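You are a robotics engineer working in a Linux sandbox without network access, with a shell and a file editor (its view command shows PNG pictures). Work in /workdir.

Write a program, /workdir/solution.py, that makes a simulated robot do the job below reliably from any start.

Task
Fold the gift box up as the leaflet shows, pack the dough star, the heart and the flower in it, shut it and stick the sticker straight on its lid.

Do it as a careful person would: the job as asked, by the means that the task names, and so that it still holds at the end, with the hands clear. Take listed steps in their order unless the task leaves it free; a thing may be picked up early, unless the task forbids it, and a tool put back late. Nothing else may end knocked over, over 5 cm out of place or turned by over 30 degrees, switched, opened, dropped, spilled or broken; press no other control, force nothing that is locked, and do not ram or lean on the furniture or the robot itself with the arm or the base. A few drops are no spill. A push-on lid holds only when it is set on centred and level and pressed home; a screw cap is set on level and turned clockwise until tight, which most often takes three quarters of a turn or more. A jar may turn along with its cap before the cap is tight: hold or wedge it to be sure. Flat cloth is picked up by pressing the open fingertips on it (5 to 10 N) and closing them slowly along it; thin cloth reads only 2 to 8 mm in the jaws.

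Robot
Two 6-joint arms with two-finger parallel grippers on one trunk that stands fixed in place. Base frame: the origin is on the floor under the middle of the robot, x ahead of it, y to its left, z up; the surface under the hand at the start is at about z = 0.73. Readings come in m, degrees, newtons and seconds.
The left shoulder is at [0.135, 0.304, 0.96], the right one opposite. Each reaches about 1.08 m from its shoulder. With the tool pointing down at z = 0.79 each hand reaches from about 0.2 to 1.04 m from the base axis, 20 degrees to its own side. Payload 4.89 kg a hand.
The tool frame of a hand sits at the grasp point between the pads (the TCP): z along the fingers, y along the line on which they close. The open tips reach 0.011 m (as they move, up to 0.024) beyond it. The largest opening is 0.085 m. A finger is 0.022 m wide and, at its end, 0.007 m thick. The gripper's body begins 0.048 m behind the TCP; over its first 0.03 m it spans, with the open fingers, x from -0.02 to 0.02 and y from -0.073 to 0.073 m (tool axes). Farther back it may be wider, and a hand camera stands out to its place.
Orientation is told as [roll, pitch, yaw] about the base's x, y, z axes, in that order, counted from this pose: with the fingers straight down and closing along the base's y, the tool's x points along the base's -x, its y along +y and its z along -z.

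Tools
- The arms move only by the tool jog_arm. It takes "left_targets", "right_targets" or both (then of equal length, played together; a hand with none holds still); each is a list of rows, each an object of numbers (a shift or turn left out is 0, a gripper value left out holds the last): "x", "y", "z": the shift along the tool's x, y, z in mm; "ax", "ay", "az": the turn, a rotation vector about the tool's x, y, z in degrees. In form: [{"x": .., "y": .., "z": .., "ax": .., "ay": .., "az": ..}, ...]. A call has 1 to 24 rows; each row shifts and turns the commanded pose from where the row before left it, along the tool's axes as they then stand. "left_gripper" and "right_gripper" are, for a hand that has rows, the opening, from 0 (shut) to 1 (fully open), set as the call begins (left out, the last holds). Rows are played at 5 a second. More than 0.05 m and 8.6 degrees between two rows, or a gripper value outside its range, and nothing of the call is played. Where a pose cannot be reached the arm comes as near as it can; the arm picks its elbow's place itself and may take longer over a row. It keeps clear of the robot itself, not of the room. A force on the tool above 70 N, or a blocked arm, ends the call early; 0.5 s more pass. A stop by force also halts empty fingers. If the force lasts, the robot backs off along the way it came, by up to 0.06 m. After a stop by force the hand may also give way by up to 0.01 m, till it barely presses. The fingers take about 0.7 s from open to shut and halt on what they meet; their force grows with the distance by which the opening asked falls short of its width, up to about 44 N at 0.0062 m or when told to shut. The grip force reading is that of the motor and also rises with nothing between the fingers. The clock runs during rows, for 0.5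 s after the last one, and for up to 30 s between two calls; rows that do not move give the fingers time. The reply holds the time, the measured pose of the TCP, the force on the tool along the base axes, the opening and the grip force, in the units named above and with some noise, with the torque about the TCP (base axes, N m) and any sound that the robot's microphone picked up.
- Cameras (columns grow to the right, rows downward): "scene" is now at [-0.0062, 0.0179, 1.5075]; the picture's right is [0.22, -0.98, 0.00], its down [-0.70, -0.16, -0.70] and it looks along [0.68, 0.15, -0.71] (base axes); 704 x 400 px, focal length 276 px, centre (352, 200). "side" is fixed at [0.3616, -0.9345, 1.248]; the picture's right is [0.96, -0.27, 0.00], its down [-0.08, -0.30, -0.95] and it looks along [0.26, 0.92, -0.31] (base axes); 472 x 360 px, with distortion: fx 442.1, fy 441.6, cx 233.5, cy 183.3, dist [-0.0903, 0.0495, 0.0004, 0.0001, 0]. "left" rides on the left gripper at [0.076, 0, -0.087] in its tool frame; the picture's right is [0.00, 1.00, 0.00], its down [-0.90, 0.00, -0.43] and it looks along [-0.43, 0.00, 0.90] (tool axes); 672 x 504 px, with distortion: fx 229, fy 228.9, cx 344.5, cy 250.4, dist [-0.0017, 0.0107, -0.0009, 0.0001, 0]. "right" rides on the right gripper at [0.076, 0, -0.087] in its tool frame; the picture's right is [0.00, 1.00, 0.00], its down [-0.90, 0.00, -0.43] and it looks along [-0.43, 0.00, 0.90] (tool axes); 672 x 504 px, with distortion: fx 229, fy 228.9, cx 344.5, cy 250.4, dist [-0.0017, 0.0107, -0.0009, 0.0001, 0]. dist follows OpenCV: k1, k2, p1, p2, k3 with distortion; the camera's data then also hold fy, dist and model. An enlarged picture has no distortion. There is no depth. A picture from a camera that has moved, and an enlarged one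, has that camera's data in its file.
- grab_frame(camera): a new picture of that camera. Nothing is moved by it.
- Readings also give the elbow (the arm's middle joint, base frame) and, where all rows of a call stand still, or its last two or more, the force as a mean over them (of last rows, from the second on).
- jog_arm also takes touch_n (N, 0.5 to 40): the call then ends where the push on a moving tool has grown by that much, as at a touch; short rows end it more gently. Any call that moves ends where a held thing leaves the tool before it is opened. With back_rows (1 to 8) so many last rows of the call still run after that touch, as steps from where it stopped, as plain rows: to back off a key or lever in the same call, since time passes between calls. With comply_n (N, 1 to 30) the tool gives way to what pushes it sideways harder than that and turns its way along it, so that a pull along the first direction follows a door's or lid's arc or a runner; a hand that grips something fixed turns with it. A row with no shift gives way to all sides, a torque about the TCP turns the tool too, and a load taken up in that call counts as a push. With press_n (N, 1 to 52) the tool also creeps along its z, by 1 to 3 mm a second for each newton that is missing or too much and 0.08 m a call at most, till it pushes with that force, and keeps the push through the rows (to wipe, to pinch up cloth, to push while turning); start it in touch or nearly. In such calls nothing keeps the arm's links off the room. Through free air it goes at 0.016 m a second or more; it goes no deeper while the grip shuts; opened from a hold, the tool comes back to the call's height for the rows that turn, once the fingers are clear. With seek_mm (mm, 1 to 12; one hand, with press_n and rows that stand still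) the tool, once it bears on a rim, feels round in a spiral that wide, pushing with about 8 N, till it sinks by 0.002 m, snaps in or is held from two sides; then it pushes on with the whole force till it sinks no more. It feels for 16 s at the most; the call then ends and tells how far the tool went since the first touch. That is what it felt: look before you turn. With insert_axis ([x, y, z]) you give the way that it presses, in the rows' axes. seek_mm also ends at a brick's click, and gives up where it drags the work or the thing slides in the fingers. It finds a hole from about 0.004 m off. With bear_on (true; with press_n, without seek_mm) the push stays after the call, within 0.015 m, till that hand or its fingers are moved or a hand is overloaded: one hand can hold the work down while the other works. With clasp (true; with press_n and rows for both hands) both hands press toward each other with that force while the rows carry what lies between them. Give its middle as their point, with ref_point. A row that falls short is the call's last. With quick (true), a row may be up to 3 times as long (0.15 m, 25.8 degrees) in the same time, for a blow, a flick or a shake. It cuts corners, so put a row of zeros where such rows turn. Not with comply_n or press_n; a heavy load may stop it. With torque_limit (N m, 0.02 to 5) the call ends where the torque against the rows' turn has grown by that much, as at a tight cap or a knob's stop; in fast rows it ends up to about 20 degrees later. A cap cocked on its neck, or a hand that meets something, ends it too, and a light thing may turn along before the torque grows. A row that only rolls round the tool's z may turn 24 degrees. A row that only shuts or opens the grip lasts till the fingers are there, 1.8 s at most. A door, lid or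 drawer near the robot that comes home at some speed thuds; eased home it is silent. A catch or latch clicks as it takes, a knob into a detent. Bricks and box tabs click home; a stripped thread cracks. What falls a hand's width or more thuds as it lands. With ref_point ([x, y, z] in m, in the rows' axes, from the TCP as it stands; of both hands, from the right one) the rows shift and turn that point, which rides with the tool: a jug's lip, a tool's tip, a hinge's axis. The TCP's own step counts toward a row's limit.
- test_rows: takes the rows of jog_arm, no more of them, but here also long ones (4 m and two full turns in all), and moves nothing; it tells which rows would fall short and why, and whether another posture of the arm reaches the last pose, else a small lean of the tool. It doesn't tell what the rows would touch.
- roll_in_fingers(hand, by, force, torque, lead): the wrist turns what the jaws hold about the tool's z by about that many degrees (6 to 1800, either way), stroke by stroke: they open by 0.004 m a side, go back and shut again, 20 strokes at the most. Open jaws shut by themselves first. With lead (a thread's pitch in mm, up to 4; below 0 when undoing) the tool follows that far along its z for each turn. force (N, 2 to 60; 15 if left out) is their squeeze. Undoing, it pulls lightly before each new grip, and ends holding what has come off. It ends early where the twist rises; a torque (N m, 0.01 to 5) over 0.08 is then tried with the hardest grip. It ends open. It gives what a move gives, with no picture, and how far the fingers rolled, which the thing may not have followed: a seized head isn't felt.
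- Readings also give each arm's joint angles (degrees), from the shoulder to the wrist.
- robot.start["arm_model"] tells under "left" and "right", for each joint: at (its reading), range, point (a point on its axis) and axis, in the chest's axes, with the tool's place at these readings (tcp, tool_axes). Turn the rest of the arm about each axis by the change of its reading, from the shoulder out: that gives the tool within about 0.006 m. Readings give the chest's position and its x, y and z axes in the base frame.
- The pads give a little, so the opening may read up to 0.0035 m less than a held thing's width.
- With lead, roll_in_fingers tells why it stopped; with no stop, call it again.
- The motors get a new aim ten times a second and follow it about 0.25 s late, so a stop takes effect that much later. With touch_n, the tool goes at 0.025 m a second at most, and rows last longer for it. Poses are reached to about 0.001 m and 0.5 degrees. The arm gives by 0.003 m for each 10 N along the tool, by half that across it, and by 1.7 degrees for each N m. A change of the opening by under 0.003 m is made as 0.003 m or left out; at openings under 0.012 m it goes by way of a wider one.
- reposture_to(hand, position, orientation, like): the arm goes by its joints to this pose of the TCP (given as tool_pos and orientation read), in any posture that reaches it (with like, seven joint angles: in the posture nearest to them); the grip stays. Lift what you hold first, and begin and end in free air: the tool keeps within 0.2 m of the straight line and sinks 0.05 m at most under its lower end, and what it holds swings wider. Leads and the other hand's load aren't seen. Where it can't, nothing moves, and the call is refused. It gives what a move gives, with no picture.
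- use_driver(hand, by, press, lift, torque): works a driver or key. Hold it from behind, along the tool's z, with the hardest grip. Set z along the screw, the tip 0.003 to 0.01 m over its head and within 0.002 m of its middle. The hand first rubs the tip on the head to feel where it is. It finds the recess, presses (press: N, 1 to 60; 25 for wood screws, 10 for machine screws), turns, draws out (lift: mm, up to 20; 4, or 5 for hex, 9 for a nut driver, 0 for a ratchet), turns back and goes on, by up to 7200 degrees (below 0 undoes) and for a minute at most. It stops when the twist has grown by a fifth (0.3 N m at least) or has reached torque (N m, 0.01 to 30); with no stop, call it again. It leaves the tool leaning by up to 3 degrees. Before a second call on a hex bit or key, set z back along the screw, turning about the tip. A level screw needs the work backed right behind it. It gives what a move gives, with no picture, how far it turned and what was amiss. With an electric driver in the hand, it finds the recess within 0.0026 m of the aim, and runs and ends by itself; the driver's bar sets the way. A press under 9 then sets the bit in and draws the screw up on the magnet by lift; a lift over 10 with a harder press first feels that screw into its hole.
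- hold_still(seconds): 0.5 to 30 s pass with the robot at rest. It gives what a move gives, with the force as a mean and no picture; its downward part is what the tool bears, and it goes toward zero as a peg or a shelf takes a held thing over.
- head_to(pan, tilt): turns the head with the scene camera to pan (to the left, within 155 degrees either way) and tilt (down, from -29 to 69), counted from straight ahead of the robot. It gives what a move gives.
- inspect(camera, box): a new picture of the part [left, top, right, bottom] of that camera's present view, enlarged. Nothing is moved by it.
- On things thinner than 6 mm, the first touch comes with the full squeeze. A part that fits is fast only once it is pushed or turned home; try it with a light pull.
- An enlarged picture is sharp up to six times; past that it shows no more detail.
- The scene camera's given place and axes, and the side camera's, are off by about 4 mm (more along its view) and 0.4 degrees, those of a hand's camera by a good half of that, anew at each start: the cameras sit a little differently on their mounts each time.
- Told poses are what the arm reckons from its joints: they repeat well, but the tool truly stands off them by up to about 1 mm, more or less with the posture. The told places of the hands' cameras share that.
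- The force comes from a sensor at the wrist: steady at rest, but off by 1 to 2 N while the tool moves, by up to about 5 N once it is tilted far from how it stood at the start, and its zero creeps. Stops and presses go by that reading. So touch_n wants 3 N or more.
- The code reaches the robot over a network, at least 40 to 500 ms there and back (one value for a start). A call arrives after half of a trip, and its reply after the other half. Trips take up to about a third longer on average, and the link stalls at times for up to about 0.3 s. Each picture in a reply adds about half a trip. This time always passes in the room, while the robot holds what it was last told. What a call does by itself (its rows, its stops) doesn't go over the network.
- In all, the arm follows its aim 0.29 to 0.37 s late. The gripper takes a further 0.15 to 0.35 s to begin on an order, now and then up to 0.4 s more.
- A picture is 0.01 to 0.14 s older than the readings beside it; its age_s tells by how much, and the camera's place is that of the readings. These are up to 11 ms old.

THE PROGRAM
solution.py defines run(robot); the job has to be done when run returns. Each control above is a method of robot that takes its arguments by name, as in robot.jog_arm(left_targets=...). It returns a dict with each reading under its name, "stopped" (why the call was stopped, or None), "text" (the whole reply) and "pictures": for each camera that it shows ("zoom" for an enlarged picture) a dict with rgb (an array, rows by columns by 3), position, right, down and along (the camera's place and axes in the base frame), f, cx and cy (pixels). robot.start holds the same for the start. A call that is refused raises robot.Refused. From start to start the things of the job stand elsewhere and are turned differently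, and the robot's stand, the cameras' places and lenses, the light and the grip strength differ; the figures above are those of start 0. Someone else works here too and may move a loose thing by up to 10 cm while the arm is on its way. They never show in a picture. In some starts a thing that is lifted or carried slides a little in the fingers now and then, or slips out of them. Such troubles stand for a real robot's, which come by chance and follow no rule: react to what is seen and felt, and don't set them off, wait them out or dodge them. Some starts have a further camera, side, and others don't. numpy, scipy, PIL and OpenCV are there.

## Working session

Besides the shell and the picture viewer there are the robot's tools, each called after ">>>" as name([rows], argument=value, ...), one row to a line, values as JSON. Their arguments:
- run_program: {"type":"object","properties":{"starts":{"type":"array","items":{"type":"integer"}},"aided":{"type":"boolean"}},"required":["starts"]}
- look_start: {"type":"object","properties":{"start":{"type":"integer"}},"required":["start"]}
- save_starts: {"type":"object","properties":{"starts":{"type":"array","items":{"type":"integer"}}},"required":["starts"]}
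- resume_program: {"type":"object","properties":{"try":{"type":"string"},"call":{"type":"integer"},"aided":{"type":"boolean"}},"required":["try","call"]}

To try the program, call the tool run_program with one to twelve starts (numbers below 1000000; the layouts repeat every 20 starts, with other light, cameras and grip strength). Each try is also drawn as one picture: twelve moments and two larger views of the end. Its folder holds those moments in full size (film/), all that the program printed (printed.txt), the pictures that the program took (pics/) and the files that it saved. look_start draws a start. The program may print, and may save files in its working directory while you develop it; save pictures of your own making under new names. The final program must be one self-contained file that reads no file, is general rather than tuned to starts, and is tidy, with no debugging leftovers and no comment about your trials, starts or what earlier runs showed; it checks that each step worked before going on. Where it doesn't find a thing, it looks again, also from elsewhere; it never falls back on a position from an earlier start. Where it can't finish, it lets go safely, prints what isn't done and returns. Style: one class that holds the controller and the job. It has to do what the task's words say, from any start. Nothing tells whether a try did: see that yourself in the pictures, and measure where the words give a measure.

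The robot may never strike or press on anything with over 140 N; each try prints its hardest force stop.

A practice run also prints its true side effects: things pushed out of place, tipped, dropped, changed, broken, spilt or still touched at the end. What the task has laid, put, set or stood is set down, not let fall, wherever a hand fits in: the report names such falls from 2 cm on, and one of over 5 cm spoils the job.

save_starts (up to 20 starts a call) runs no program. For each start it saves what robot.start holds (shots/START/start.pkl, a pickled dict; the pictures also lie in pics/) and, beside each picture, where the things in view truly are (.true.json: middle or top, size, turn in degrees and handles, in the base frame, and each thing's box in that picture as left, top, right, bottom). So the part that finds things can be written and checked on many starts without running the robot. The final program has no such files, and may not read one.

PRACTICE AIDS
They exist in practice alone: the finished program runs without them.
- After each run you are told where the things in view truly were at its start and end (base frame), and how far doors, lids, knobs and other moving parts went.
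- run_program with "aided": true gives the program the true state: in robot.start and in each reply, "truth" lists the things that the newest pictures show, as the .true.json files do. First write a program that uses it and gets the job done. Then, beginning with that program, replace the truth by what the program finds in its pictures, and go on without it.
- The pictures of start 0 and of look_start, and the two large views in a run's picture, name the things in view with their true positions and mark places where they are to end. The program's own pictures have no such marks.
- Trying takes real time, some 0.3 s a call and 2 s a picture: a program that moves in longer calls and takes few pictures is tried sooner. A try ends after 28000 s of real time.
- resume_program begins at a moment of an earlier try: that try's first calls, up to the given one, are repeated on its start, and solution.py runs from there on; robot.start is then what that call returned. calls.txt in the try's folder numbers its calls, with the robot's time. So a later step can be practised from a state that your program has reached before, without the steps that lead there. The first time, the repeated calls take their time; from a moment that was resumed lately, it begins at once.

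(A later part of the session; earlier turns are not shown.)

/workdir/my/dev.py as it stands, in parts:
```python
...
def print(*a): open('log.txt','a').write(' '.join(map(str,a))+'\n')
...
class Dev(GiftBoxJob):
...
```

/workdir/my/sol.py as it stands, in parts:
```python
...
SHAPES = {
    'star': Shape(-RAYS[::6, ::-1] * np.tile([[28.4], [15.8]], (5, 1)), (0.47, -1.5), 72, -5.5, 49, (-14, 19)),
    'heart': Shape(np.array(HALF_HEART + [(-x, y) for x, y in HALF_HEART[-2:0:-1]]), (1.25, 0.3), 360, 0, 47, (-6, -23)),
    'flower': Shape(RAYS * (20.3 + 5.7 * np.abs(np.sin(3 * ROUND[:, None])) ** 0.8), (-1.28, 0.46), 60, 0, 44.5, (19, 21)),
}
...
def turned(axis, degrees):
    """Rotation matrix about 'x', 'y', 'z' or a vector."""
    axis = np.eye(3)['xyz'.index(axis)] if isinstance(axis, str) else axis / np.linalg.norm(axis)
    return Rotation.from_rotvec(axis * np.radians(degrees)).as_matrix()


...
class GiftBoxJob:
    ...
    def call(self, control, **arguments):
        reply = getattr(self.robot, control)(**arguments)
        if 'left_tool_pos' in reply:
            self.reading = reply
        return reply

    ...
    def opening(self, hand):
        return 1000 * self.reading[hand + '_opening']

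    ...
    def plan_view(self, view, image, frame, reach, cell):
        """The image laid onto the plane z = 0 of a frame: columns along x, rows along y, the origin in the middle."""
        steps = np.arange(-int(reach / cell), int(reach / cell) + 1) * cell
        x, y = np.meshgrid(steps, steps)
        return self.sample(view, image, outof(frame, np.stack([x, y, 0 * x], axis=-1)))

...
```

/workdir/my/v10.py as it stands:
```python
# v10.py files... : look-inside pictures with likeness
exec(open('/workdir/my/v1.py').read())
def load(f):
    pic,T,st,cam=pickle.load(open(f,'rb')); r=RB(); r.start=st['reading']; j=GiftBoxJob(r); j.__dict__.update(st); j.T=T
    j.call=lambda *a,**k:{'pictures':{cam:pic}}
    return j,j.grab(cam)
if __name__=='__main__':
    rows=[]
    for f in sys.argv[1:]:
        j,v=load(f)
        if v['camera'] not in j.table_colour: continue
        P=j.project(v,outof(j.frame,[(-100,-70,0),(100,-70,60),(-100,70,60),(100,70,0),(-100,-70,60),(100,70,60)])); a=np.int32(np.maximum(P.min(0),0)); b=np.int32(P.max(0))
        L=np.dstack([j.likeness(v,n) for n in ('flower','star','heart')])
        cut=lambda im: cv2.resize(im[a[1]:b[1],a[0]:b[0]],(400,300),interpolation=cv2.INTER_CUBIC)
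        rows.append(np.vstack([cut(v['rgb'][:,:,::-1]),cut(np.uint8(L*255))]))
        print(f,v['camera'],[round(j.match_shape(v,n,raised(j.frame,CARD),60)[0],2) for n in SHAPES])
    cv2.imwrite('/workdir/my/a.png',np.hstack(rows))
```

>>> run_program(starts=[32,22,21,24,25,26,28,30], aided=true)

```text
start 32: the program ran to its end; ended at 888 s after 359 calls; force stops 0; side effects: none; picture: runs/067_start32/film.png
truly, at the start (base frame, m): gift box middle [0.632, -0.092, 0.731], turned 54.0 degrees; dough star middle [0.821, 0.26, 0.739], turned 106.0 degrees; gift box inside top [0.628, -0.09, 0.733], turned 54.0 degrees; heart middle [0.667, 0.266, 0.739], turned -159.0 degrees; flower middle [0.598, 0.192, 0.739], turned 103.0 degrees; sticker middle [0.622, -0.387, 0.805], turned -59.0 degrees; sticker feeder middle [0.673, -0.356, 0.767], turned -59.0 degrees; gift box left front ear middle [0.633, -0.229, 0.731], turned to -0.0 degrees (shut 90.0, open 0.0); gift box left inner wall middle [0.526, -0.235, 0.731], turned to 0.0 degrees (shut 90.0, open 0.0); gift box left wall top middle [0.544, -0.21, 0.731], turned to 0.0 degrees (shut 90.0, open 0.0); gift box left outer wall middle [0.563, -0.185, 0.731], turned to -0.0 degrees (shut 90.0, open 0.0); gift box front wall middle [0.699, -0.142, 0.731], turned to 0.0 degrees (shut 90.0, open 0.0); gift box left back ear middle [0.5, -0.131, 0.731], turned to 0.0 degrees (shut 90.0, open 0.0); black round brick middle [0.567, -0.487, 0.742], turned -92.0 degrees; yellow two-by-four brick middle [0.643, -0.515, 0.742], turned -92.0 degrees; yellow two-by-two brick middle [0.705, -0.496, 0.742], turned 94.0 degrees
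truly, at the end (base frame, m): gift box middle [0.544, -0.044, 0.731], turned -91.0 degrees; dough star middle [0.571, 0.005, 0.742], turned 78.0 degrees; gift box inside top [0.548, -0.044, 0.733], turned -91.0 degrees; heart middle [0.527, -0.036, 0.742], turned -93.0 degrees; flower middle [0.569, -0.063, 0.742], turned 113.0 degrees; sticker middle [0.548, -0.066, 0.786], turned -91.0 degrees; gift box right wall top middle [0.543, -0.129, 0.787], turned to 84.7 degrees (shut 90.0, open 0.0); gift box left wall top middle [0.546, 0.041, 0.787], turned to 83.1 degrees (shut 90.0, open 0.0); sticker feeder middle [0.673, -0.356, 0.767], turned -59.0 degrees; gift box right outer wall middle [0.543, -0.132, 0.759], turned to 89.5 degrees (shut 90.0, open 0.0); gift box right front ear middle [0.511, -0.128, 0.758], turned to 89.5 degrees (shut 90.0, open 0.0); gift box right inner wall middle [0.543, -0.125, 0.76], turned to 94.5 degrees (shut 90.0, open 0.0); gift box right lid wing middle [0.543, -0.121, 0.764], turned to 88.9 degrees (shut 90.0, open 0.0); gift box left outer wall middle [0.546, 0.045, 0.759], turned to 89.5 degrees (shut 90.0, open 0.0); gift box left front ear middle [0.514, 0.042, 0.758], turned to 89.5 degrees (shut 90.0, open 0.0); gift box left inner wall middle [0.546, 0.037, 0.76], turned to 96.1 degrees (shut 90.0, open 0.0)
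truly, parts that move: gift box left front ear turns from 90 (shut) to 0 (open) degrees: -0 at the start, -9.3 to 163.4 on the way, 89.5 at the end; gift box left inner wall turns from 90 (shut) to 0 (open) degrees: 0 at the start, 0 to 108.7 on the way, 96.1 at the end; gift box left wall top turns from 90 (shut) to 0 (open) degrees: 0 at the start, -0.2 to 98.9 on the way, 83.1 at the end; gift box left outer wall turns from 90 (shut) to 0 (open) degrees: -0 at the start, -0 to 90.5 on the way, 89.5 at the end; gift box front wall turns from 90 (shut) to 0 (open) degrees: 0 at the start, 0 to 139.2 on the way, 89.4 at the end; gift box left back ear turns from 90 (shut) to 0 (open) degrees: 0 at the start, -27.8 to 161.4 on the way, 89.5 at the end; gift box lid turns from 90 (shut) to 0 (open) degrees: -0 at the start, -3.6 to 91.5 on the way, 91.5 at the end; gift box tuck flap turns from 90 (shut) to 0 (open) degrees: -0 at the start, -0 to 118.2 on the way, 88 at the end

start 22: the program ran to its end; ended at 767 s after 341 calls; force stops 0; side effects: none; picture: runs/067_start22/film.png
truly, at the start (base frame, m): gift box middle [0.819, 0.128, 0.731], turned 118.0 degrees; dough star middle [0.622, 0.478, 0.739], turned -169.0 degrees; gift box inside top [0.816, 0.126, 0.733], turned 118.0 degrees; heart middle [0.855, 0.464, 0.739], turned 146.0 degrees; flower middle [0.675, 0.385, 0.739], turned -168.0 degrees; sticker middle [0.822, -0.215, 0.805], turned -61.0 degrees; gift box tuck flap middle [0.603, 0.012, 0.731], turned to -0.0 degrees (shut 90.0, open 0.0); leg piece middle [0.679, 0.599, 0.735], turned 25.0 degrees; dough bead middle [0.76, 0.585, 0.748], turned 90.0 degrees; gift box lid middle [0.673, 0.049, 0.731], turned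 to -0.0 degrees (shut 90.0, open 0.0); gift box left lid wing middle [0.718, -0.037, 0.731], turned to 0.0 degrees (shut 90.0, open 0.0); dough bead middle [0.68, 0.7, 0.748], turned 90.0 degrees; gift box right lid wing middle [0.626, 0.134, 0.731], turned to 0.0 degrees (shut 90.0, open 0.0); gift box back wall middle [0.745, 0.088, 0.731], turned to -0.0 degrees (shut 90.0, open 0.0); tail knob middle [0.86, 0.585, 0.747], turned -90.0 degrees; gift box left back ear middle [0.798, -0.007, 0.731], turned to 0.0 degrees (shut 90.0, open 0.0)
truly, at the end (base frame, m): gift box middle [0.639, 0.1, 0.731], turned -91.0 degrees; dough star middle [0.666, 0.146, 0.742], turned 140.0 degrees; gift box inside top [0.643, 0.099, 0.733], turned -91.0 degrees; heart middle [0.621, 0.107, 0.742], turned 89.0 degrees; flower middle [0.659, 0.08, 0.742], turned -179.0 degrees; sticker middle [0.639, 0.078, 0.786], turned -91.0 degrees; gift box right wall top middle [0.637, 0.014, 0.787], turned to 83.5 degrees (shut 90.0, open 0.0); gift box left wall top middle [0.641, 0.185, 0.787], turned to 84.0 degrees (shut 90.0, open 0.0); gift box right outer wall middle [0.637, 0.011, 0.759], turned to 89.5 degrees (shut 90.0, open 0.0); gift box right front ear middle [0.605, 0.015, 0.758], turned to 89.5 degrees (shut 90.0, open 0.0); gift box left outer wall middle [0.641, 0.188, 0.759], turned to 89.5 degrees (shut 90.0, open 0.0); gift box left front ear middle [0.609, 0.185, 0.758], turned to 89.5 degrees (shut 90.0, open 0.0); gift box right inner wall middle [0.637, 0.018, 0.76], turned to 95.7 degrees (shut 90.0, open 0.0); gift box right lid wing middle [0.638, 0.022, 0.764], turned to 88.9 degrees (shut 90.0, open 0.0); gift box left inner wall middle [0.641, 0.181, 0.76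], turned to 95.2 degrees (shut 90.0, open 0.0); gift box left lid wing middle [0.641, 0.177, 0.764], turned to 88.9 degrees (shut 90.0, open 0.0)
truly, parts that move: gift box tuck flap turns from 90 (shut) to 0 (open) degrees: -0 at the start, -0 to 117.5 on the way, 88 at the end; gift box lid turns from 90 (shut) to 0 (open) degrees: -0 at the start, -3.6 to 91.5 on the way, 91.5 at the end; gift box left lid wing turns from 90 (shut) to 0 (open) degrees: 0 at the start, 0 to 158.1 on the way, 88.9 at the end; gift box right lid wing turns from 90 (shut) to 0 (open) degrees: 0 at the start, 0 to 160.4 on the way, 88.9 at the end; gift box back wall turns from 90 (shut) to 0 (open) degrees: -0 at the start, -0.1 to 147.4 on the way, 90.9 at the end; gift box left back ear turns from 90 (shut) to 0 (open) degrees: 0 at the start, -27.5 to 163.3 on the way, 89.5 at the end; gift box front wall turns from 90 (shut) to 0 (open) degrees: 0 at the start, 0 to 137.2 on the way, 89.4 at the end; gift box left front ear turns from 90 (shut) to 0 (open) degrees: -0 at the start, -5.2 to 162.6 on the way, 89.5 at the end

start 21: the program ran to its end; ended at 744 s after 309 calls; force stops 0; side effects: none; picture: runs/067_start21/film.png
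truly, at the start (base frame, m): gift box middle [0.571, -0.043, 0.731], turned -105.0 degrees; dough star middle [0.54, 0.266, 0.739], turned -55.0 degrees; gift box inside top [0.575, -0.044, 0.733], turned -105.0 degrees; heart middle [0.85, 0.325, 0.739], turned -35.0 degrees; flower middle [0.636, 0.213, 0.739], turned -166.0 degrees; sticker middle [0.703, -0.315, 0.805], turned -117.0 degrees; gift box right back ear middle [0.622, -0.171, 0.731], turned to 0.0 degrees (shut 90.0, open 0.0); dough bead middle [0.66, 0.435, 0.748], turned 90.0 degrees; gift box right outer wall middle [0.541, -0.155, 0.731], turned to -0.0 degrees (shut 90.0, open 0.0); gift box right wall top middle [0.533, -0.185, 0.731], turned to 0.0 degrees (shut 90.0, open 0.0); gift box right lid wing middle [0.708, -0.181, 0.731], turned to 0.0 degrees (shut 90.0, open 0.0); gift box right inner wall middle [0.525, -0.214, 0.731], turned to 0.0 degrees (shut 90.0, open 0.0); leg piece middle [0.579, 0.449, 0.735], turned 25.0 degrees; gift box back wall middle [0.652, -0.065, 0.731], turned to -0.0 degrees (shut 90.0, open 0.0); gift box lid middle [0.732, -0.087, 0.731], turned to -0.0 degrees (shut 90.0, open 0.0); sticker feeder middle [0.757, -0.342, 0.767], turned -117.0 degrees
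truly, at the end (base frame, m): gift box middle [0.536, -0.058, 0.731], turned -90.0 degrees; dough star middle [0.566, -0.01, 0.742], turned -69.0 degrees; gift box inside top [0.54, -0.058, 0.733], turned -90.0 degrees; heart middle [0.514, -0.052, 0.742], turned -90.0 degrees; flower middle [0.559, -0.078, 0.742], turned -175.0 degrees; sticker middle [0.535, -0.081, 0.786], turned -90.0 degrees; gift box right wall top middle [0.535, -0.144, 0.787], turned to 80.7 degrees (shut 90.0, open 0.0); gift box left wall top middle [0.536, 0.027, 0.787], turned to 81.9 degrees (shut 90.0, open 0.0); gift box right outer wall middle [0.535, -0.147, 0.759], turned to 89.6 degrees (shut 90.0, open 0.0); gift box right front ear middle [0.503, -0.143, 0.758], turned to 89.5 degrees (shut 90.0, open 0.0); gift box left outer wall middle [0.536, 0.03, 0.759], turned to 89.5 degrees (shut 90.0, open 0.0); gift box left front ear middle [0.504, 0.027, 0.758], turned to 89.5 degrees (shut 90.0, open 0.0); gift box right inner wall middle [0.535, -0.14, 0.761], turned to 98.4 degrees (shut 90.0, open 0.0); gift box right lid wing middle [0.536, -0.136, 0.764], turned to 89.5 degrees (shut 90.0, open 0.0); gift box left inner wall middle [0.536, 0.023, 0.76], turned to 97.3 degrees (shut 90.0, open 0.0); gift box left lid wing middle [0.536, 0.019, 0.764], turned to 88.9 degrees (shut 90.0, open 0.0)
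truly, parts that move: gift box right back ear turns from 90 (shut) to 0 (open) degrees: 0 at the start, -28.1 to 157.7 on the way, 89.5 at the end; gift box right outer wall turns from 90 (shut) to 0 (open) degrees: -0 at the start, -0.2 to 90.5 on the way, 89.6 at the end; gift box right wall top turns from 90 (shut) to 0 (open) degrees: 0 at the start, -0.3 to 99.1 on the way, 80.7 at the end; gift box right lid wing turns from 90 (shut) to 0 (open) degrees: 0 at the start, 0 to 161.3 on the way, 89.5 at the end; gift box right inner wall turns from 90 (shut) to 0 (open) degrees: 0 at the start, 0 to 108.5 on the way, 98.4 at the end; gift box back wall turns from 90 (shut) to 0 (open) degrees: -0 at the start, -0 to 148.3 on the way, 90.9 at the end; gift box lid turns from 90 (shut) to 0 (open) degrees: -0 at the start, -3.8 to 91.5 on the way, 91.5 at the end; gift box left inner wall turns from 90 (shut) to 0 (open) degrees: 0 at the start, 0 to 109 on the way, 97.3 at the end

start 24: the program ran to its end; ended at 659 s after 306 calls; force stops 0; side effects: none; picture: runs/067_start24/film.png
truly, at the start (base frame, m): gift box middle [0.559, 0.153, 0.731], turned -125.0 degrees; dough star middle [0.643, 0.407, 0.739], turned -177.0 degrees; gift box inside top [0.562, 0.151, 0.733], turned -125.0 degrees; heart middle [0.771, 0.218, 0.739], turned -115.0 degrees; flower middle [0.498, 0.378, 0.739], turned -39.0 degrees; sticker middle [0.662, -0.3, 0.805], turned -98.0 degrees; dough bead middle [0.61, 0.485, 0.748], turned 90.0 degrees; tail knob middle [0.71, 0.485, 0.747], turned -90.0 degrees; leg piece middle [0.529, 0.499, 0.735], turned 25.0 degrees; dough bead middle [0.53, 0.6, 0.748], turned 90.0 degrees; gift box left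 inner wall middle [0.662, 0.297, 0.731], turned to 0.0 degrees (shut 90.0, open 0.0); gift box right back ear middle [0.563, 0.016, 0.731], turned to 0.0 degrees (shut 90.0, open 0.0); gift box right lid wing middle [0.639, -0.023, 0.731], turned to 0.0 degrees (shut 90.0, open 0.0); gift box left front ear middle [0.555, 0.29, 0.731], turned to -0.0 degrees (shut 90.0, open 0.0); gift box left wall top middle [0.644, 0.273, 0.731], turned to 0.0 degrees (shut 90.0, open 0.0); gift box right inner wall middle [0.456, 0.009, 0.731], turned to 0.0 degrees (shut 90.0, open 0.0)
truly, at the end (base frame, m): gift box middle [0.48, 0.098, 0.731], turned -90.0 degrees; dough star middle [0.506, 0.145, 0.742], turned 144.0 degrees; gift box inside top [0.484, 0.098, 0.733], turned -90.0 degrees; heart middle [0.461, 0.104, 0.742], turned -85.0 degrees; flower middle [0.505, 0.078, 0.742], turned -62.0 degrees; sticker middle [0.48, 0.075, 0.786], turned -90.0 degrees; gift box right wall top middle [0.479, 0.013, 0.787], turned to 83.3 degrees (shut 90.0, open 0.0); gift box left wall top middle [0.48, 0.183, 0.787], turned to 83.3 degrees (shut 90.0, open 0.0); gift box right outer wall middle [0.479, 0.009, 0.759], turned to 89.5 degrees (shut 90.0, open 0.0); gift box right front ear middle [0.447, 0.013, 0.758], turned to 89.5 degrees (shut 90.0, open 0.0); gift box left outer wall middle [0.48, 0.186, 0.759], turned to 89.5 degrees (shut 90.0, open 0.0); gift box left front ear middle [0.448, 0.183, 0.758], turned to 89.5 degrees (shut 90.0, open 0.0); gift box right inner wall middle [0.479, 0.017, 0.76], turned to 95.9 degrees (shut 90.0, open 0.0); gift box right lid wing middle [0.48, 0.021, 0.764], turned to 88.9 degrees (shut 90.0, open 0.0); gift box left inner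 wall middle [0.48, 0.179, 0.76], turned to 95.9 degrees (shut 90.0, open 0.0); gift box left lid wing middle [0.48, 0.175, 0.764], turned to 88.9 degrees (shut 90.0, open 0.0)
truly, parts that move: gift box left inner wall turns from 90 (shut) to 0 (open) degrees: 0 at the start, 0 to 110.8 on the way, 95.9 at the end; gift box right back ear turns from 90 (shut) to 0 (open) degrees: 0 at the start, -33 to 164.9 on the way, 89.5 at the end; gift box right lid wing turns from 90 (shut) to 0 (open) degrees: 0 at the start, 0 to 158.5 on the way, 88.9 at the end; gift box left front ear turns from 90 (shut) to 0 (open) degrees: -0 at the start, -10 to 166.6 on the way, 89.5 at the end; gift box left wall top turns from 90 (shut) to 0 (open) degrees: 0 at the start, -0.3 to 98.9 on the way, 83.3 at the end; gift box right inner wall turns from 90 (shut) to 0 (open) degrees: 0 at the start, 0 to 110.9 on the way, 95.9 at the end; gift box right outer wall turns from 90 (shut) to 0 (open) degrees: -0 at the start, -0.2 to 90.5 on the way, 89.5 at the end; gift box right wall top turns from 90 (shut) to 0 (open) degrees: 0 at the start, 0 to 99.1 on the way, 83.3 at the end

start 25: the program ran to its end; ended at 688 s after 307 calls; force stops 0; side effects: none; picture: runs/067_start25/film.png
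truly, at the start (base frame, m): gift box middle [0.457, 0.064, 0.731], turned -92.0 degrees; dough star middle [0.463, 0.375, 0.739], turned -78.0 degrees; gift box inside top [0.461, 0.064, 0.733], turned -92.0 degrees; heart middle [0.582, 0.286, 0.739], turned 91.0 degrees; flower middle [0.731, 0.275, 0.739], turned -64.0 degrees; sticker middle [0.618, -0.226, 0.805], turned -92.0 degrees; gift box right back ear middle [0.536, -0.047, 0.731], turned to 0.0 degrees (shut 90.0, open 0.0); gift box right lid wing middle [0.622, -0.037, 0.731], turned to 0.0 degrees (shut 90.0, open 0.0); gift box right wall top middle [0.453, -0.082, 0.731], turned to 0.0 degrees (shut 90.0, open 0.0); gift box right outer wall middle [0.454, -0.052, 0.731], turned to -0.0 degrees (shut 90.0, open 0.0); gift box right inner wall middle [0.452, -0.113, 0.731], turned to 0.0 degrees (shut 90.0, open 0.0); sticker feeder middle [0.678, -0.227, 0.767], turned -92.0 degrees; gift box back wall middle [0.541, 0.062, 0.731], turned to -0.0 degrees (shut 90.0, open 0.0); gift box lid middle [0.623, 0.06, 0.731], turned to -0.0 degrees (shut 90.0, open 0.0); tail knob middle [0.66, 0.485, 0.747], turned -90.0 degrees; dough bead middle [0.56, 0.485, 0.748], turned 90.0 degrees
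truly, at the end (base frame, m): gift box middle [0.437, 0.06, 0.731], turned -91.0 degrees; dough star middle [0.458, 0.105, 0.742], turned -75.0 degrees; gift box inside top [0.441, 0.06, 0.733], turned -91.0 degrees; heart middle [0.414, 0.066, 0.742], turned 89.0 degrees; flower middle [0.453, 0.04, 0.742], turned -60.0 degrees; sticker middle [0.435, 0.044, 0.786], turned -91.0 degrees; gift box left wall top middle [0.439, 0.146, 0.787], turned to 82.8 degrees (shut 90.0, open 0.0); gift box right wall top middle [0.436, -0.025, 0.787], turned to 81.9 degrees (shut 90.0, open 0.0); gift box left outer wall middle [0.439, 0.149, 0.759], turned to 89.5 degrees (shut 90.0, open 0.0); gift box left front ear middle [0.407, 0.146, 0.758], turned to 89.5 degrees (shut 90.0, open 0.0); gift box right outer wall middle [0.436, -0.028, 0.759], turned to 89.5 degrees (shut 90.0, open 0.0); gift box right front ear middle [0.404, -0.024, 0.758], turned to 89.5 degrees (shut 90.0, open 0.0); gift box left inner wall middle [0.439, 0.142, 0.76], turned to 96.4 degrees (shut 90.0, open 0.0); gift box left lid wing middle [0.439, 0.138, 0.764], turned to 88.9 degrees (shut 90.0, open 0.0); gift box right inner wall middle [0.436, -0.021, 0.76], turned to 97.3 degrees (shut 90.0, open 0.0); gift box right lid wing middle [0.436, -0.017, 0.764], turned to 88.9 degrees (shut 90.0, open 0.0)
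truly, parts that move: gift box right back ear turns from 90 (shut) to 0 (open) degrees: 0 at the start, -27.9 to 160.6 on the way, 89.5 at the end; gift box right lid wing turns from 90 (shut) to 0 (open) degrees: 0 at the start, 0 to 154.6 on the way, 88.9 at the end; gift box right wall top turns from 90 (shut) to 0 (open) degrees: 0 at the start, -0.3 to 99.3 on the way, 81.9 at the end; gift box right outer wall turns from 90 (shut) to 0 (open) degrees: -0 at the start, -0.2 to 90.5 on the way, 89.5 at the end; gift box right inner wall turns from 90 (shut) to 0 (open) degrees: 0 at the start, 0 to 107.2 on the way, 97.3 at the end; gift box back wall turns from 90 (shut) to 0 (open) degrees: -0 at the start, -0 to 148.3 on the way, 90.9 at the end; gift box lid turns from 90 (shut) to 0 (open) degrees: -0 at the start, -3.4 to 91.5 on the way, 91.5 at the end; gift box left inner wall turns from 90 (shut) to 0 (open) degrees: 0 at the start, 0 to 110.5 on the way, 96.4 at the end

start 26: the program ran to its end; ended at 740 s after 304 calls; force stops 0; side effects: none; picture: runs/067_start26/film.png
truly, at the start (base frame, m): gift box middle [0.647, 0.108, 0.731], turned -88.0 degrees; dough star middle [0.707, 0.415, 0.739], turned -74.0 degrees; gift box inside top [0.651, 0.108, 0.733], turned -88.0 degrees; heart middle [0.941, 0.302, 0.739], turned 13.0 degrees; flower middle [0.788, 0.349, 0.739], turned 74.0 degrees; sticker middle [0.783, -0.228, 0.805], turned -83.0 degrees; gift box right front ear middle [0.568, -0.005, 0.731], turned to -0.0 degrees (shut 90.0, open 0.0); gift box right inner wall middle [0.653, -0.069, 0.731], turned to 0.0 degrees (shut 90.0, open 0.0); gift box right wall top middle [0.652, -0.039, 0.731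], turned to 0.0 degrees (shut 90.0, open 0.0); gift box right outer wall middle [0.651, -0.008, 0.731], turned to -0.0 degrees (shut 90.0, open 0.0); gift box left front ear middle [0.56, 0.215, 0.731], turned to -0.0 degrees (shut 90.0, open 0.0); gift box left inner wall middle [0.641, 0.285, 0.731], turned to 0.0 degrees (shut 90.0, open 0.0); gift box left wall top middle [0.642, 0.255, 0.731], turned to 0.0 degrees (shut 90.0, open 0.0); gift box left outer wall middle [0.643, 0.224, 0.731], turned to -0.0 degrees (shut 90.0, open 0.0); gift box front wall middle [0.563, 0.105, 0.731], turned to -0.0 degrees (shut 90.0, open 0.0); gift box right back ear middle [0.734, 0.001, 0.731], turned to 0.0 degrees (shut 90.0, open 0.0)
truly, at the end (base frame, m): gift box middle [0.625, 0.101, 0.731], turned -91.0 degrees; dough star middle [0.656, 0.149, 0.742], turned -74.0 degrees; gift box inside top [0.629, 0.101, 0.733], turned -91.0 degrees; heart middle [0.607, 0.11, 0.742], turned 89.0 degrees; flower middle [0.645, 0.083, 0.742], turned 61.0 degrees; sticker middle [0.624, 0.082, 0.786], turned -91.0 degrees; gift box right wall top middle [0.623, 0.016, 0.787], turned to 82.2 degrees (shut 90.0, open 0.0); gift box left wall top middle [0.627, 0.186, 0.787], turned to 83.7 degrees (shut 90.0, open 0.0); gift box right front ear middle [0.591, 0.017, 0.758], turned to 89.5 degrees (shut 90.0, open 0.0); gift box right outer wall middle [0.623, 0.013, 0.759], turned to 89.5 degrees (shut 90.0, open 0.0); gift box right inner wall middle [0.623, 0.02, 0.76], turned to 97.0 degrees (shut 90.0, open 0.0); gift box right lid wing middle [0.623, 0.024, 0.764], turned to 89.2 degrees (shut 90.0, open 0.0); gift box left outer wall middle [0.627, 0.19, 0.759], turned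 to 89.5 degrees (shut 90.0, open 0.0); gift box left front ear middle [0.595, 0.187, 0.758], turned to 89.5 degrees (shut 90.0, open 0.0); gift box left inner wall middle [0.626, 0.182, 0.76], turned to 95.5 degrees (shut 90.0, open 0.0); gift box left lid wing middle [0.627, 0.178, 0.764], turned to 88.9 degrees (shut 90.0, open 0.0)
truly, parts that move: gift box right front ear turns from 90 (shut) to 0 (open) degrees: -0 at the start, -8.9 to 164.5 on the way, 89.5 at the end; gift box right inner wall turns from 90 (shut) to 0 (open) degrees: 0 at the start, 0 to 110.1 on the way, 97 at the end; gift box right wall top turns from 90 (shut) to 0 (open) degrees: 0 at the start, -0.2 to 99.2 on the way, 82.2 at the end; gift box right outer wall turns from 90 (shut) to 0 (open) degrees: -0 at the start, -0.2 to 90.5 on the way, 89.5 at the end; gift box left front ear turns from 90 (shut) to 0 (open) degrees: -0 at the start, -8.9 to 164.4 on the way, 89.5 at the end; gift box left inner wall turns from 90 (shut) to 0 (open) degrees: 0 at the start, 0 to 109.9 on the way, 95.5 at the end; gift box left wall top turns from 90 (shut) to 0 (open) degrees: 0 at the start, -0.2 to 97.7 on the way, 83.7 at the end; gift box left outer wall turns from 90 (shut) to 0 (open) degrees: -0 at the start, -0 to 90.5 on the way, 89.5 at the end

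start 28: the program ran to its end; ended at 750 s after 311 calls; force stops 0; side effects: home flower broken; picture: runs/067_start28/film.png
truly, at the start (base frame, m): gift box middle [0.66, 0.138, 0.731], turned -84.0 degrees; dough star middle [0.779, 0.422, 0.739], turned 88.0 degrees; gift box inside top [0.664, 0.138, 0.733], turned -84.0 degrees; heart middle [0.886, 0.406, 0.739], turned 38.0 degrees; flower middle [0.688, 0.409, 0.739], turned -17.0 degrees; sticker middle [0.718, -0.195, 0.805], turned -127.0 degrees; leg piece middle [0.629, 0.549, 0.735], turned 25.0 degrees; dough bead middle [0.63, 0.65, 0.748], turned 90.0 degrees; dough bead middle [0.71, 0.535, 0.748], turned 90.0 degrees; gift box right front ear middle [0.589, 0.02, 0.731], turned to -0.0 degrees (shut 90.0, open 0.0); gift box right inner wall middle [0.678, -0.039, 0.731], turned to 0.0 degrees (shut 90.0, open 0.0); gift box right wall top middle [0.675, -0.009, 0.731], turned to 0.0 degrees (shut 90.0, open 0.0); gift box right outer wall middle [0.672, 0.022, 0.731], turned to -0.0 degrees (shut 90.0, open 0.0); gift box left inner wall middle [0.643, 0.314, 0.731], turned to 0.0 degrees (shut 90.0, open 0.0); dough bead middle [0.62, 0.74, 0.748], turned 90.0 degrees; sticker feeder middle [0.766, -0.232, 0.767], turned -127.0 degrees
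truly, at the end (base frame, m): gift box middle [0.589, 0.095, 0.731], turned -91.0 degrees; dough star middle [0.615, 0.143, 0.742], turned 70.0 degrees; gift box inside top [0.593, 0.095, 0.733], turned -91.0 degrees; heart middle [0.571, 0.102, 0.742], turned 90.0 degrees; flower middle [0.611, 0.075, 0.742], turned -1.0 degrees; sticker middle [0.59, 0.078, 0.786], turned -92.0 degrees; gift box right wall top middle [0.588, 0.01, 0.787], turned to 82.9 degrees (shut 90.0, open 0.0); gift box left wall top middle [0.59, 0.18, 0.787], turned to 85.5 degrees (shut 90.0, open 0.0); gift box right front ear middle [0.556, 0.01, 0.758], turned to 89.5 degrees (shut 90.0, open 0.0); gift box right outer wall middle [0.588, 0.006, 0.759], turned to 89.5 degrees (shut 90.0, open 0.0); gift box left outer wall middle [0.59, 0.183, 0.759], turned to 89.5 degrees (shut 90.0, open 0.0); gift box left front ear middle [0.558, 0.18, 0.758], turned to 89.5 degrees (shut 90.0, open 0.0); gift box right inner wall middle [0.588, 0.013, 0.76], turned to 96.3 degrees (shut 90.0, open 0.0); gift box right lid wing middle [0.589, 0.017, 0.764], turned to 89.1 degrees (shut 90.0, open 0.0); gift box left inner wall middle [0.59, 0.176, 0.76], turned to 93.7 degrees (shut 90.0, open 0.0); gift box left lid wing middle [0.59, 0.172, 0.764], turned to 88.9 degrees (shut 90.0, open 0.0)
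truly, parts that move: gift box right front ear turns from 90 (shut) to 0 (open) degrees: -0 at the start, -14.2 to 162 on the way, 89.5 at the end; gift box right inner wall turns from 90 (shut) to 0 (open) degrees: 0 at the start, 0 to 107.8 on the way, 96.3 at the end; gift box right wall top turns from 90 (shut) to 0 (open) degrees: 0 at the start, 0 to 99.1 on the way, 82.9 at the end; gift box right outer wall turns from 90 (shut) to 0 (open) degrees: -0 at the start, -0.2 to 90.5 on the way, 89.5 at the end; gift box left inner wall turns from 90 (shut) to 0 (open) degrees: 0 at the start, 0 to 110.7 on the way, 93.7 at the end; gift box left wall top turns from 90 (shut) to 0 (open) degrees: 0 at the start, -0.2 to 98.4 on the way, 85.5 at the end; gift box right back ear turns from 90 (shut) to 0 (open) degrees: 0 at the start, -28.6 to 164 on the way, 89.5 at the end; gift box left outer wall turns from 90 (shut) to 0 (open) degrees: -0 at the start, -0 to 90.5 on the way, 89.5 at the end

start 30: the program ran to its end; ended at 789 s after 304 calls; force stops 0; side effects: none; picture: runs/067_start30/film.png
truly, at the start (base frame, m): gift box middle [0.664, 0.053, 0.731], turned -107.0 degrees; dough star middle [0.834, 0.434, 0.739], turned 124.0 degrees; gift box inside top [0.668, 0.052, 0.733], turned -107.0 degrees; heart middle [0.78, 0.271, 0.739], turned 62.0 degrees; flower middle [0.921, 0.308, 0.739], turned -65.0 degrees; sticker middle [0.738, -0.282, 0.805], turned -83.0 degrees; gift box right inner wall middle [0.611, -0.116, 0.731], turned to 0.0 degrees (shut 90.0, open 0.0); dough bead middle [0.76, 0.535, 0.748], turned 90.0 degrees; gift box right wall top middle [0.62, -0.087, 0.731], turned to 0.0 degrees (shut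 90.0, open 0.0); leg piece middle [0.679, 0.549, 0.735], turned 25.0 degrees; gift box right outer wall middle [0.629, -0.057, 0.731], turned to -0.0 degrees (shut 90.0, open 0.0); gift box right back ear middle [0.71, -0.076, 0.731], turned to 0.0 degrees (shut 90.0, open 0.0); sticker feeder middle [0.797, -0.275, 0.767], turned -83.0 degrees; gift box right front ear middle [0.552, -0.027, 0.731], turned to -0.0 degrees (shut 90.0, open 0.0); tail knob middle [0.86, 0.535, 0.747], turned -90.0 degrees; black round brick middle [0.667, -0.387, 0.742], turned -92.0 degrees
truly, at the end (base frame, m): gift box middle [0.635, 0.04, 0.731], turned -90.0 degrees; dough star middle [0.66, 0.089, 0.742], turned 66.0 degrees; gift box inside top [0.639, 0.04, 0.733], turned -90.0 degrees; heart middle [0.617, 0.044, 0.742], turned 89.0 degrees; flower middle [0.657, 0.02, 0.742], turned -60.0 degrees; sticker middle [0.631, 0.022, 0.786], turned -90.0 degrees; gift box left wall top middle [0.636, 0.125, 0.787], turned to 81.1 degrees (shut 90.0, open 0.0); gift box right wall top middle [0.635, -0.046, 0.787], turned to 81.8 degrees (shut 90.0, open 0.0); gift box left outer wall middle [0.636, 0.128, 0.759], turned to 89.6 degrees (shut 90.0, open 0.0); gift box left front ear middle [0.604, 0.125, 0.758], turned to 89.5 degrees (shut 90.0, open 0.0); gift box right outer wall middle [0.635, -0.049, 0.759], turned to 89.5 degrees (shut 90.0, open 0.0); gift box right front ear middle [0.603, -0.045, 0.758], turned to 89.5 degrees (shut 90.0, open 0.0); gift box left inner wall middle [0.636, 0.121, 0.761], turned to 98.0 degrees (shut 90.0, open 0.0); gift box right inner wall middle [0.635, -0.042, 0.76], turned to 97.3 degrees (shut 90.0, open 0.0); gift box left lid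 wing middle [0.636, 0.117, 0.764], turned to 88.9 degrees (shut 90.0, open 0.0); gift box right lid wing middle [0.635, -0.038, 0.764], turned to 88.9 degrees (shut 90.0, open 0.0)
truly, parts that move: gift box right inner wall turns from 90 (shut) to 0 (open) degrees: 0 at the start, 0 to 107.7 on the way, 97.3 at the end; gift box right wall top turns from 90 (shut) to 0 (open) degrees: 0 at the start, -0.1 to 99 on the way, 81.8 at the end; gift box right outer wall turns from 90 (shut) to 0 (open) degrees: -0 at the start, -0.2 to 90.5 on the way, 89.5 at the end; gift box right back ear turns from 90 (shut) to 0 (open) degrees: 0 at the start, -33.7 to 164.1 on the way, 89.5 at the end; gift box right front ear turns from 90 (shut) to 0 (open) degrees: -0 at the start, -8.6 to 168.9 on the way, 89.5 at the end; gift box left inner wall turns from 90 (shut) to 0 (open) degrees: 0 at the start, 0 to 108.1 on the way, 98 at the end; gift box left wall top turns from 90 (shut) to 0 (open) degrees: 0 at the start, -0.1 to 99.1 on the way, 81.1 at the end; gift box left outer wall turns from 90 (shut) to 0 (open) degrees: -0 at the start, -0 to 90.5 on the way, 89.6 at the end
```

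```bash
cd /workdir; my/s 67; sed -n '/^\[16\]/,/^\[20\]/p' runs/067_start28/log.txt | cut -c1-200; grep -h -A1 "force " runs/067_*/log.txt | grep force | cut -c1-40 | tr '\n' ' '
```

```text
== 067_start21
[20] end #309 t=744 err(0.3,2.2,0.1)
== 067_start22
[20] end #341 t=767 err(-0.7,1.6,0.1)
== 067_start24
[20] end #306 t=659 err(0.9,1.5,0.2)
== 067_start25
[20] end #307 t=687 err(-1.4,0.4,0.1)
== 067_start26
[20] end #304 t=739 err(3.0,2.4,0.2)
== 067_start28
[10] #106 fold_side:972 L(-83.7,1.1,18.2) F(0.0,-11.2,52.5) o9.2 heard: click, click
[20] end #311 t=749 err(0.6,0.2,-0.8)
== 067_start30
[20] end #304 t=788 err(-1.2,0.4,0.0)
== 067_start32
[20] end #359 t=887 err(2.0,0.0,-0.2)
[16] pack the star #164 t=444 err(1.6,-0.4,-0.1)
  scene star q0.92 (-321.4,199.3,0.0)y-4 true star(-319.2,196.7,9.0)y176t0
  look q0.70 mv(0.1,0.1,-0.0) err(1.5,-0.5,-0.1)  | 
  grip (0, np.float64(23.65), array([-14,  19]))
  left star q0.93 (-317.6,198.8,0.0)y-4 true star(-319.4,196.5,9.0)y176t0
  left star q0.92 (-318.3,199.5,0.0)y-4 true star(-319.4,196.5,9.0)y176t0
  force 1.9 o49.5
  look q0.69 mv(-0.1,-0.1,0.1) err(1.6,-0.4,-0.2)  | 
  force 1.6 o49.5
  look q0.71 mv(0.1,-0.1,-0.1) err(1.5,-0.3,-0.1)  | 
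  left star q0.83 (-13.3,27.3,3.0)y2 true star(-14.6,24.3,12.0)y-178t0
  left star q0.86 (-52.6,30.6,3.0)y-6 true star(-53.5,26.8,12.0)y175t0
[17] pack the heart #193 t=498 err(-1.5,-1.2,-0.1)
  scene heart q0.92 (-305.1,301.5,0.0)y126 true heart(-299.5,303.0,9.0)y126t0
  look q0.71 mv(-3.0,0.1,0.3) err(1.5,-1.3,-0.4)  | 
  grip (180, np.float64(10.0), array([ -6, -23]))
  left heart q0.91 (-297.9,300.8,0.0)y126 true heart(-294.9,304.5,9.0)y126t0
  left heart q0.92 (-297.9,300.8,0.0)y126 true heart(-294.9,304.5,9.0)y126t0
  force 3.3 o48.5
  look q0.70 mv(-0.1,0.0,0.0) err(1.5,-1.3,-0.5)  | 
  force 3.3 o47.9
  look q0.70 mv(0.0,-0.0,-0.0) err(1.5,-1.3,-0.4)  | 
  left star q0.86 (-49.2,30.6,3.0)y-6 true star(-50.4,27.0,12.0)y175t0
  left heart q0.89 (-4.0,-22.0,3.0)y-178 true heart(-6.2,-17.9,12.0)y-179t0
[18] pack the flower #217 t=541 err(1.5,-1.3,-0.4)
  scene flower q0.93 (-307.4,106.8,0.0)y40 true flower(-306.2,106.9,9.0)y71t0
  look q0.70 mv(0.0,-0.0,-0.0) err(1.5,-1.2,-0.4)  | 
  grip (300, np.float64(24.0), array([20, 21]))
  left flower q0.92 (-304.6,106.5,0.0)y40 true flower(-306.2,106.9,9.0)y71t0
  left flower q0.92 (-305.1,106.0,0.0)y40 true flower(-306.2,106.9,9.0)y71t0
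   #229 pick_up:1119 L(-305.0,105.8,8.1) F(-0.0,-0.6,-0.7) o44.9 stopped in row 5 (left hand): the held thing left the tool; the commanded pose is now the measured one 
  force 0.0 o44.9
  force 0.0 o43.6
  force 2.4 o42.2
  look q0.68 mv(-0.2,0.0,0.1) err(1.7,-1.3,-0.5)  | 
  force 2.5 o42.2
  look q0.69 mv(0.1,-0.1,-0.0) err(1.6,-1.2,-0.5)  | 
  left star q0.84 (-49.3,31.3,3.0)y-6 true star(-50.3,27.1,12.0)y175t0
  left heart q0.87 (-4.0,-21.3,3.0)y-180 true heart(-6.2,-17.9,12.0)y-179t0
  left flower q0.92 (22.6,24.1,3.0)y0 true flower(20.6,22.0,12.0)y90t0
[19] shut the box #248 t=596 err(1.6,-1.2,-0.5)
  look q0.69 mv(0.0,0.1,0.0) err(1.5,-1.3,-0.5)  | 
  look q0.69 mv(1.8,-6.5,-2.9) err(1.5,0.2,-0.6)  | lid=91 tuck=88
  shut? True lid 91.0 q0.60 true 90.2
[20] stick the sticker on #266 t=653 err(1.5,0.2,-0.6)
  force 1.8 o49.6   force 2.0 o49.6   force 2.1 o48.7   force 1.9 o48.7   force 4.5 o46.4   force 3.9 o46.4   force 2.3 o48.0   force 2.5 o48.0   force 0.1 o48.8   force 0.0 o47.3   force 5.2 o45.2   force 5.5 o45.2   force 4.2 o46.0   force 3.5 o46.0   force 2.0 o49.5   force 0.7 o49.5   force 2.4 o48.3   force 1.9 o48.3   force 2.5 o45.9   force 1.9 o45.9   force 1.3 o49.6   force 0.7 o49.6   force 4.4 o47.9   force 3.9 o47.9   force 0.7 o44.9   force 2.1 o43.5   force 2.0 o43.5   force 1.5 o49.9   force 1.1 o49.7   force 2.4 o48.1   force 3.0 o48.1   force 3.6 o46.0   force 3.5 o46.0   force 1.9 o49.5   force 1.6 o49.5   force 3.3 o48.5   force 3.3 o47.9   force 0.0 o44.9   force 0.0 o43.6   force 2.4 o42.2   force 2.5 o42.2   force 1.8 o49.9   force 1.4 o49.5   force 3.1 o48.4   force 2.8 o48.4   force 3.6 o45.5   force 3.7 o45.5   force 0.9 o49.2   force 2.6 o46.8   force 2.7 o46.5   force 3.2 o48.3   force 3.5 o48.3   force 7.7 o45.9   force 6.9 o45.9 
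```

```bash
cd /workdir; ls runs/067_start28/*flow*; python3 - <<'E'
import pickle,glob
for f in sorted(glob.glob('/workdir/runs/067_start28/*flow*.pkl')):
    pic,T,st,cam=pickle.load(open(f,'rb')); print(f[-20:],cam,T['flower'])
E
cat my/zz.py; cat runs/067_start28/printed.txt | tail -5; sed -n 226,238p runs/067_start28/calls.txt
```

```text
runs/067_start28/p046_packflow.pkl
runs/067_start28/p047_packflow.pkl
runs/067_start28/p048_packflow.pkl
runs/067_start28/p049_packflow.pkl
runs/067_start28/p050_packflow.pkl
runs/067_start28/p051_packflow.pkl
runs/067_start28/p052_packflow.pkl
runs/067_start28/p053_packflow.pkl
28/p046_packflow.pkl scene {'name': 'flower', 'centre': [0.688, 0.409, 0.739], 'size': [0.052, 0.047, 0.018], 'yaw': -17.0, 'tilt': 0, 'foot_top_z': [0.73, 0.748]}
28/p047_packflow.pkl scene {'name': 'flower', 'centre': [0.688, 0.409, 0.739], 'size': [0.052, 0.047, 0.018], 'yaw': -17.0, 'tilt': 0, 'foot_top_z': [0.73, 0.748]}
28/p048_packflow.pkl scene {'name': 'flower', 'centre': [0.688, 0.409, 0.739], 'size': [0.052, 0.047, 0.018], 'yaw': -17.0, 'tilt': 0, 'foot_top_z': [0.73, 0.748]}
28/p049_packflow.pkl left {'name': 'flower', 'centre': [0.688, 0.409, 0.739], 'size': [0.052, 0.047, 0.018], 'yaw': -17.0, 'tilt': 0, 'foot_top_z': [0.73, 0.748]}
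28/p050_packflow.pkl left {'name': 'flower', 'centre': [0.688, 0.409, 0.739], 'size': [0.052, 0.047, 0.018], 'yaw': -17.0, 'tilt': 0, 'foot_top_z': [0.73, 0.748]}
28/p051_packflow.pkl scene {'name': 'flower', 'centre': [0.586, 0.328, 0.783], 'size': [0.052, 0.047, 0.018], 'yaw': 2.0, 'tilt': 0, 'foot_top_z': [0.774, 0.793]}
28/p052_packflow.pkl scene {'name': 'flower', 'centre': [0.617, 0.079, 0.742], 'size': [0.052, 0.047, 0.018], 'yaw': 2.0, 'tilt': 0, 'foot_top_z': [0.733, 0.751]}
28/p053_packflow.pkl left {'name': 'flower', 'centre': [0.617, 0.079, 0.742], 'size': [0.052, 0.047, 0.018], 'yaw': 2.0, 'tilt': 0, 'foot_top_z': [0.733, 0.751]}
import sys,glob,cv2,numpy as np,os
d=sorted(glob.glob('/workdir/runs/*'))[-1] if len(sys.argv)<2 or sys.argv[1]=='l' else glob.glob(f'/workdir/runs/{sys.argv[1]}*')[0]
cols=int(sys.argv[2]) if len(sys.argv)>2 else 4; W=1280//cols
ims=[]
for f in sorted(glob.glob(d+'/z*.png')):
    im=cv2.imread(f); k=min(W/im.shape[1],W*.8/im.shape[0]); im=cv2.resize(im,None,fx=k,fy=k,interpolation=cv2.INTER_AREA)
    o=np.zeros((int(W*.8)+1,W+1,3),'u1'); o[:im.shape[0],:im.shape[1]]=im; cv2.putText(o,os.path.basename(f)[1:-4],(3,14),0,0.5,(0,255,255),1); ims.append(o)
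while len(ims)%cols: ims.append(ims[0]*0)
cv2.imwrite('/workdir/my/a.png',np.vstack([np.hstack(ims[i:i+cols]) for i in range(0,len(ims),cols)]))
226 553.9 s jog_arm
227 554.1 s grab_frame
228 556.1 s jog_arm
229 558.6 s jog_arm
230 559.9 s jog_arm
231 561.7 s hold_still
232 564.0 s jog_arm
233 566.4 s jog_arm
234 568.2 s hold_still
235 570.4 s jog_arm
236 572.8 s jog_arm
237 574.6 s hold_still
238 577.0 s jog_arm
```

```bash
cd /workdir; cat > my/v16.py <<'E'
import sys; A=sys.argv[1:]; __name__='x'; exec(open('/workdir/my/v10.py').read())
tiles=[]
for a in A:
    f=glob.glob(f'/workdir/runs/{a}*')[0]; j,v=load(f); n='flower'
    e=j.T[n]; c=1000*np.array(e['centre'])+(0,0,9)
    im=j.plan_view(v,v['rgb'],(c,turned('z',e['yaw']-90)),36,0.18)[:,:,::-1].copy()
    cv2.polylines(im,[np.int32(SHAPES[n].outline/0.18+200)],True,(0,255,255)); tiles.append(im)
cv2.imwrite('/workdir/my/a.png',np.hstack(tiles))
E
python3 my/v16.py 067_start28/p050 067_start28/p053 $(ls runs/067_start30/*packflow* | tail -1 | cut -c6-)
```

```text
(no output)
```

View /workdir/my/a.png

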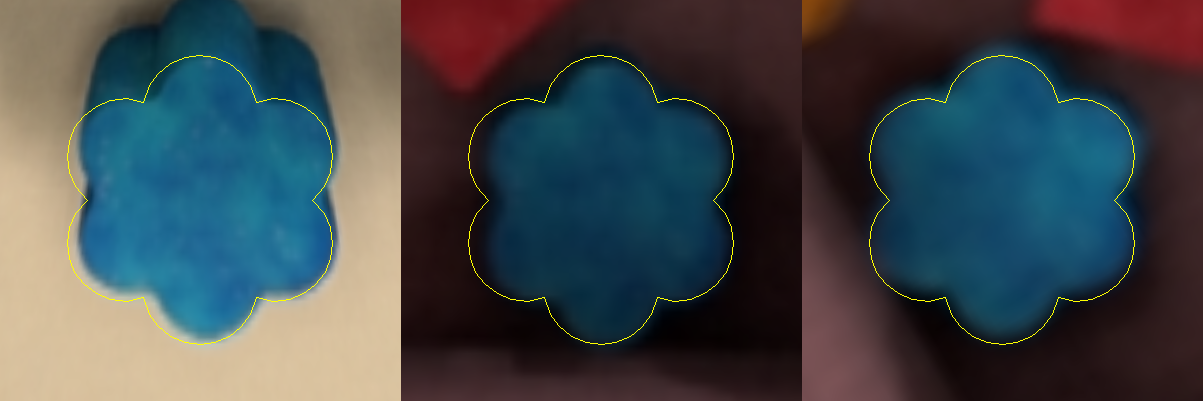

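```bash
cd /workdir; python3 - <<'E'
import glob,re
out={'star':[],'heart':[],'flower':[]}
for d in sorted(glob.glob('runs/058_*')+glob.glob('runs/06[1-7]_*')):
    try: s=open(d+'/log.txt').read()
    except: continue
    for m in re.finditer(r'\] pack the (\w+)(.*?)(?=\n\[|\Z)',s,re.S):
        out[m.group(1)].append(d[6:8]+'_'+d.split('start')[1]+':'+' '.join(f'{a}@{b}' for a,b in re.findall(r'force (\S+) o(\S+)',m.group(2)))+('!' if 'pick_up' in m.group(2) else ''))
for k,v in out.items(): print(k); print('\n'.join('  '+' | '.join(v[i:i+4]) for i in range(0,len(v),4)))
E
python3 - <<'E'
import pickle
for s in (0,8,10):
    st=pickle.load(open(f'/workdir/shots/{s}/start.pkl','rb')); print(st['left_opening'],st['left_gripper_force'])
E
```

```text
star
  58_15:1.8@49.6 1.3@49.6 | 58_16:1.4@49.6 1.7@49.6! | 58_17:2.2@49.7 1.6@49.3 | 58_18:2.0@49.6 1.0@49.6
  58_19:1.5@50.0 1.3@50.0 | 58_2:1.9@50.0 1.7@49.6 | 66_20:2.0@48.4 2.0@48.4 | 66_23:1.8@50.1 1.8@49.6
  66_27:1.9@49.5 1.8@49.5 | 66_29:2.6@48.0 2.4@47.7 | 66_37:2.1@49.5 1.6@49.5 | 67_21:1.8@49.6 2.0@49.6
  67_22:2.3@48.0 2.5@48.0 | 67_24:2.0@49.5 0.7@49.5! | 67_25:1.3@49.6 0.7@49.6! | 67_26:1.5@49.9 1.1@49.7
  67_28:1.9@49.5 1.6@49.5 | 67_30:1.8@49.9 1.4@49.5 | 67_32:0.9@49.2 2.6@46.8 2.7@46.5!
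heart
  58_15:5.3@47.9 5.3@47.9 | 58_16:3.0@48.3 3.6@48.3 | 58_17:3.9@47.9 3.4@47.9 | 58_18:2.8@48.5 2.6@48.5
  58_19:1.8@48.9 1.9@48.9! | 58_2:2.5@48.4 2.5@48.4 | 66_20:2.9@48.4 2.7@48.4 | 66_23:3.1@48.4 3.1@48.4
  66_27:3.4@48.4 2.6@48.4 | 66_29:2.9@48.3 3.2@48.3 | 66_37:2.8@48.5 2.6@48.5 | 67_21:2.1@48.7 1.9@48.7
  67_22:0.1@48.8 0.0@47.3 5.2@45.2 5.5@45.2! | 67_24:2.4@48.3 1.9@48.3 | 67_25:4.4@47.9 3.9@47.9 | 67_26:2.4@48.1 3.0@48.1!
  67_28:3.3@48.5 3.3@47.9 | 67_30:3.1@48.4 2.8@48.4 | 67_32:3.2@48.3 3.5@48.3
flower
  58_15:6.0@46.2 6.1@46.2 | 58_16:3.8@45.6 3.6@45.6 | 58_17:3.7@45.7 3.2@45.7 | 58_18:3.4@45.6 3.3@45.6
  58_19:2.4@45.9 2.0@45.9 | 58_2:2.9@46.0 2.6@46.0 | 66_20:4.0@45.9 4.1@45.9 | 66_23:1.0@45.1 1.4@45.1!
  66_27:0.6@45.1 1.5@44.0 2.3@44.0! | 66_29:3.7@45.6 3.2@45.6 | 66_37:3.3@45.5 2.6@45.5 | 67_21:4.5@46.4 3.9@46.4
  67_22:4.2@46.0 3.5@46.0 | 67_24:2.5@45.9 1.9@45.9 | 67_25:0.7@44.9 2.1@43.5 2.0@43.5! | 67_26:3.6@46.0 3.5@46.0
  67_28:0.0@44.9 0.0@43.6 2.4@42.2 2.5@42.2! | 67_30:3.6@45.5 3.7@45.5 | 67_32:7.7@45.9 6.9@45.9
0.0852 0.0
0.0851 0.0
0.085 0.2
```

```bash
cd /workdir; cat > my/x.py <<'E'
_grip=Dev.grip
def grip(s,hand,o):
    n=[k for k in SHAPES if SHAPES[k].opening==o]
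    if not n: return _grip(s,hand,o)
    out=[]
    for d in (3,2,1.5,1,.5,0,0,0,1,1.5,2):
        _grip(s,hand,o+d+3.2); _grip(s,hand,o+d); s.call('hold_still',seconds=0.5)
        out.append(f"{o+d}:{s.reading[hand+'_gripper_force']}@{s.opening(hand):.1f}")
    print(n,*out)
    _grip(s,hand,o+3.2); _grip(s,hand,o)
Dev.grip=grip
E
my/mk x from=67_28:16 last=19
```

```text
resume 067_start28 call 164
```

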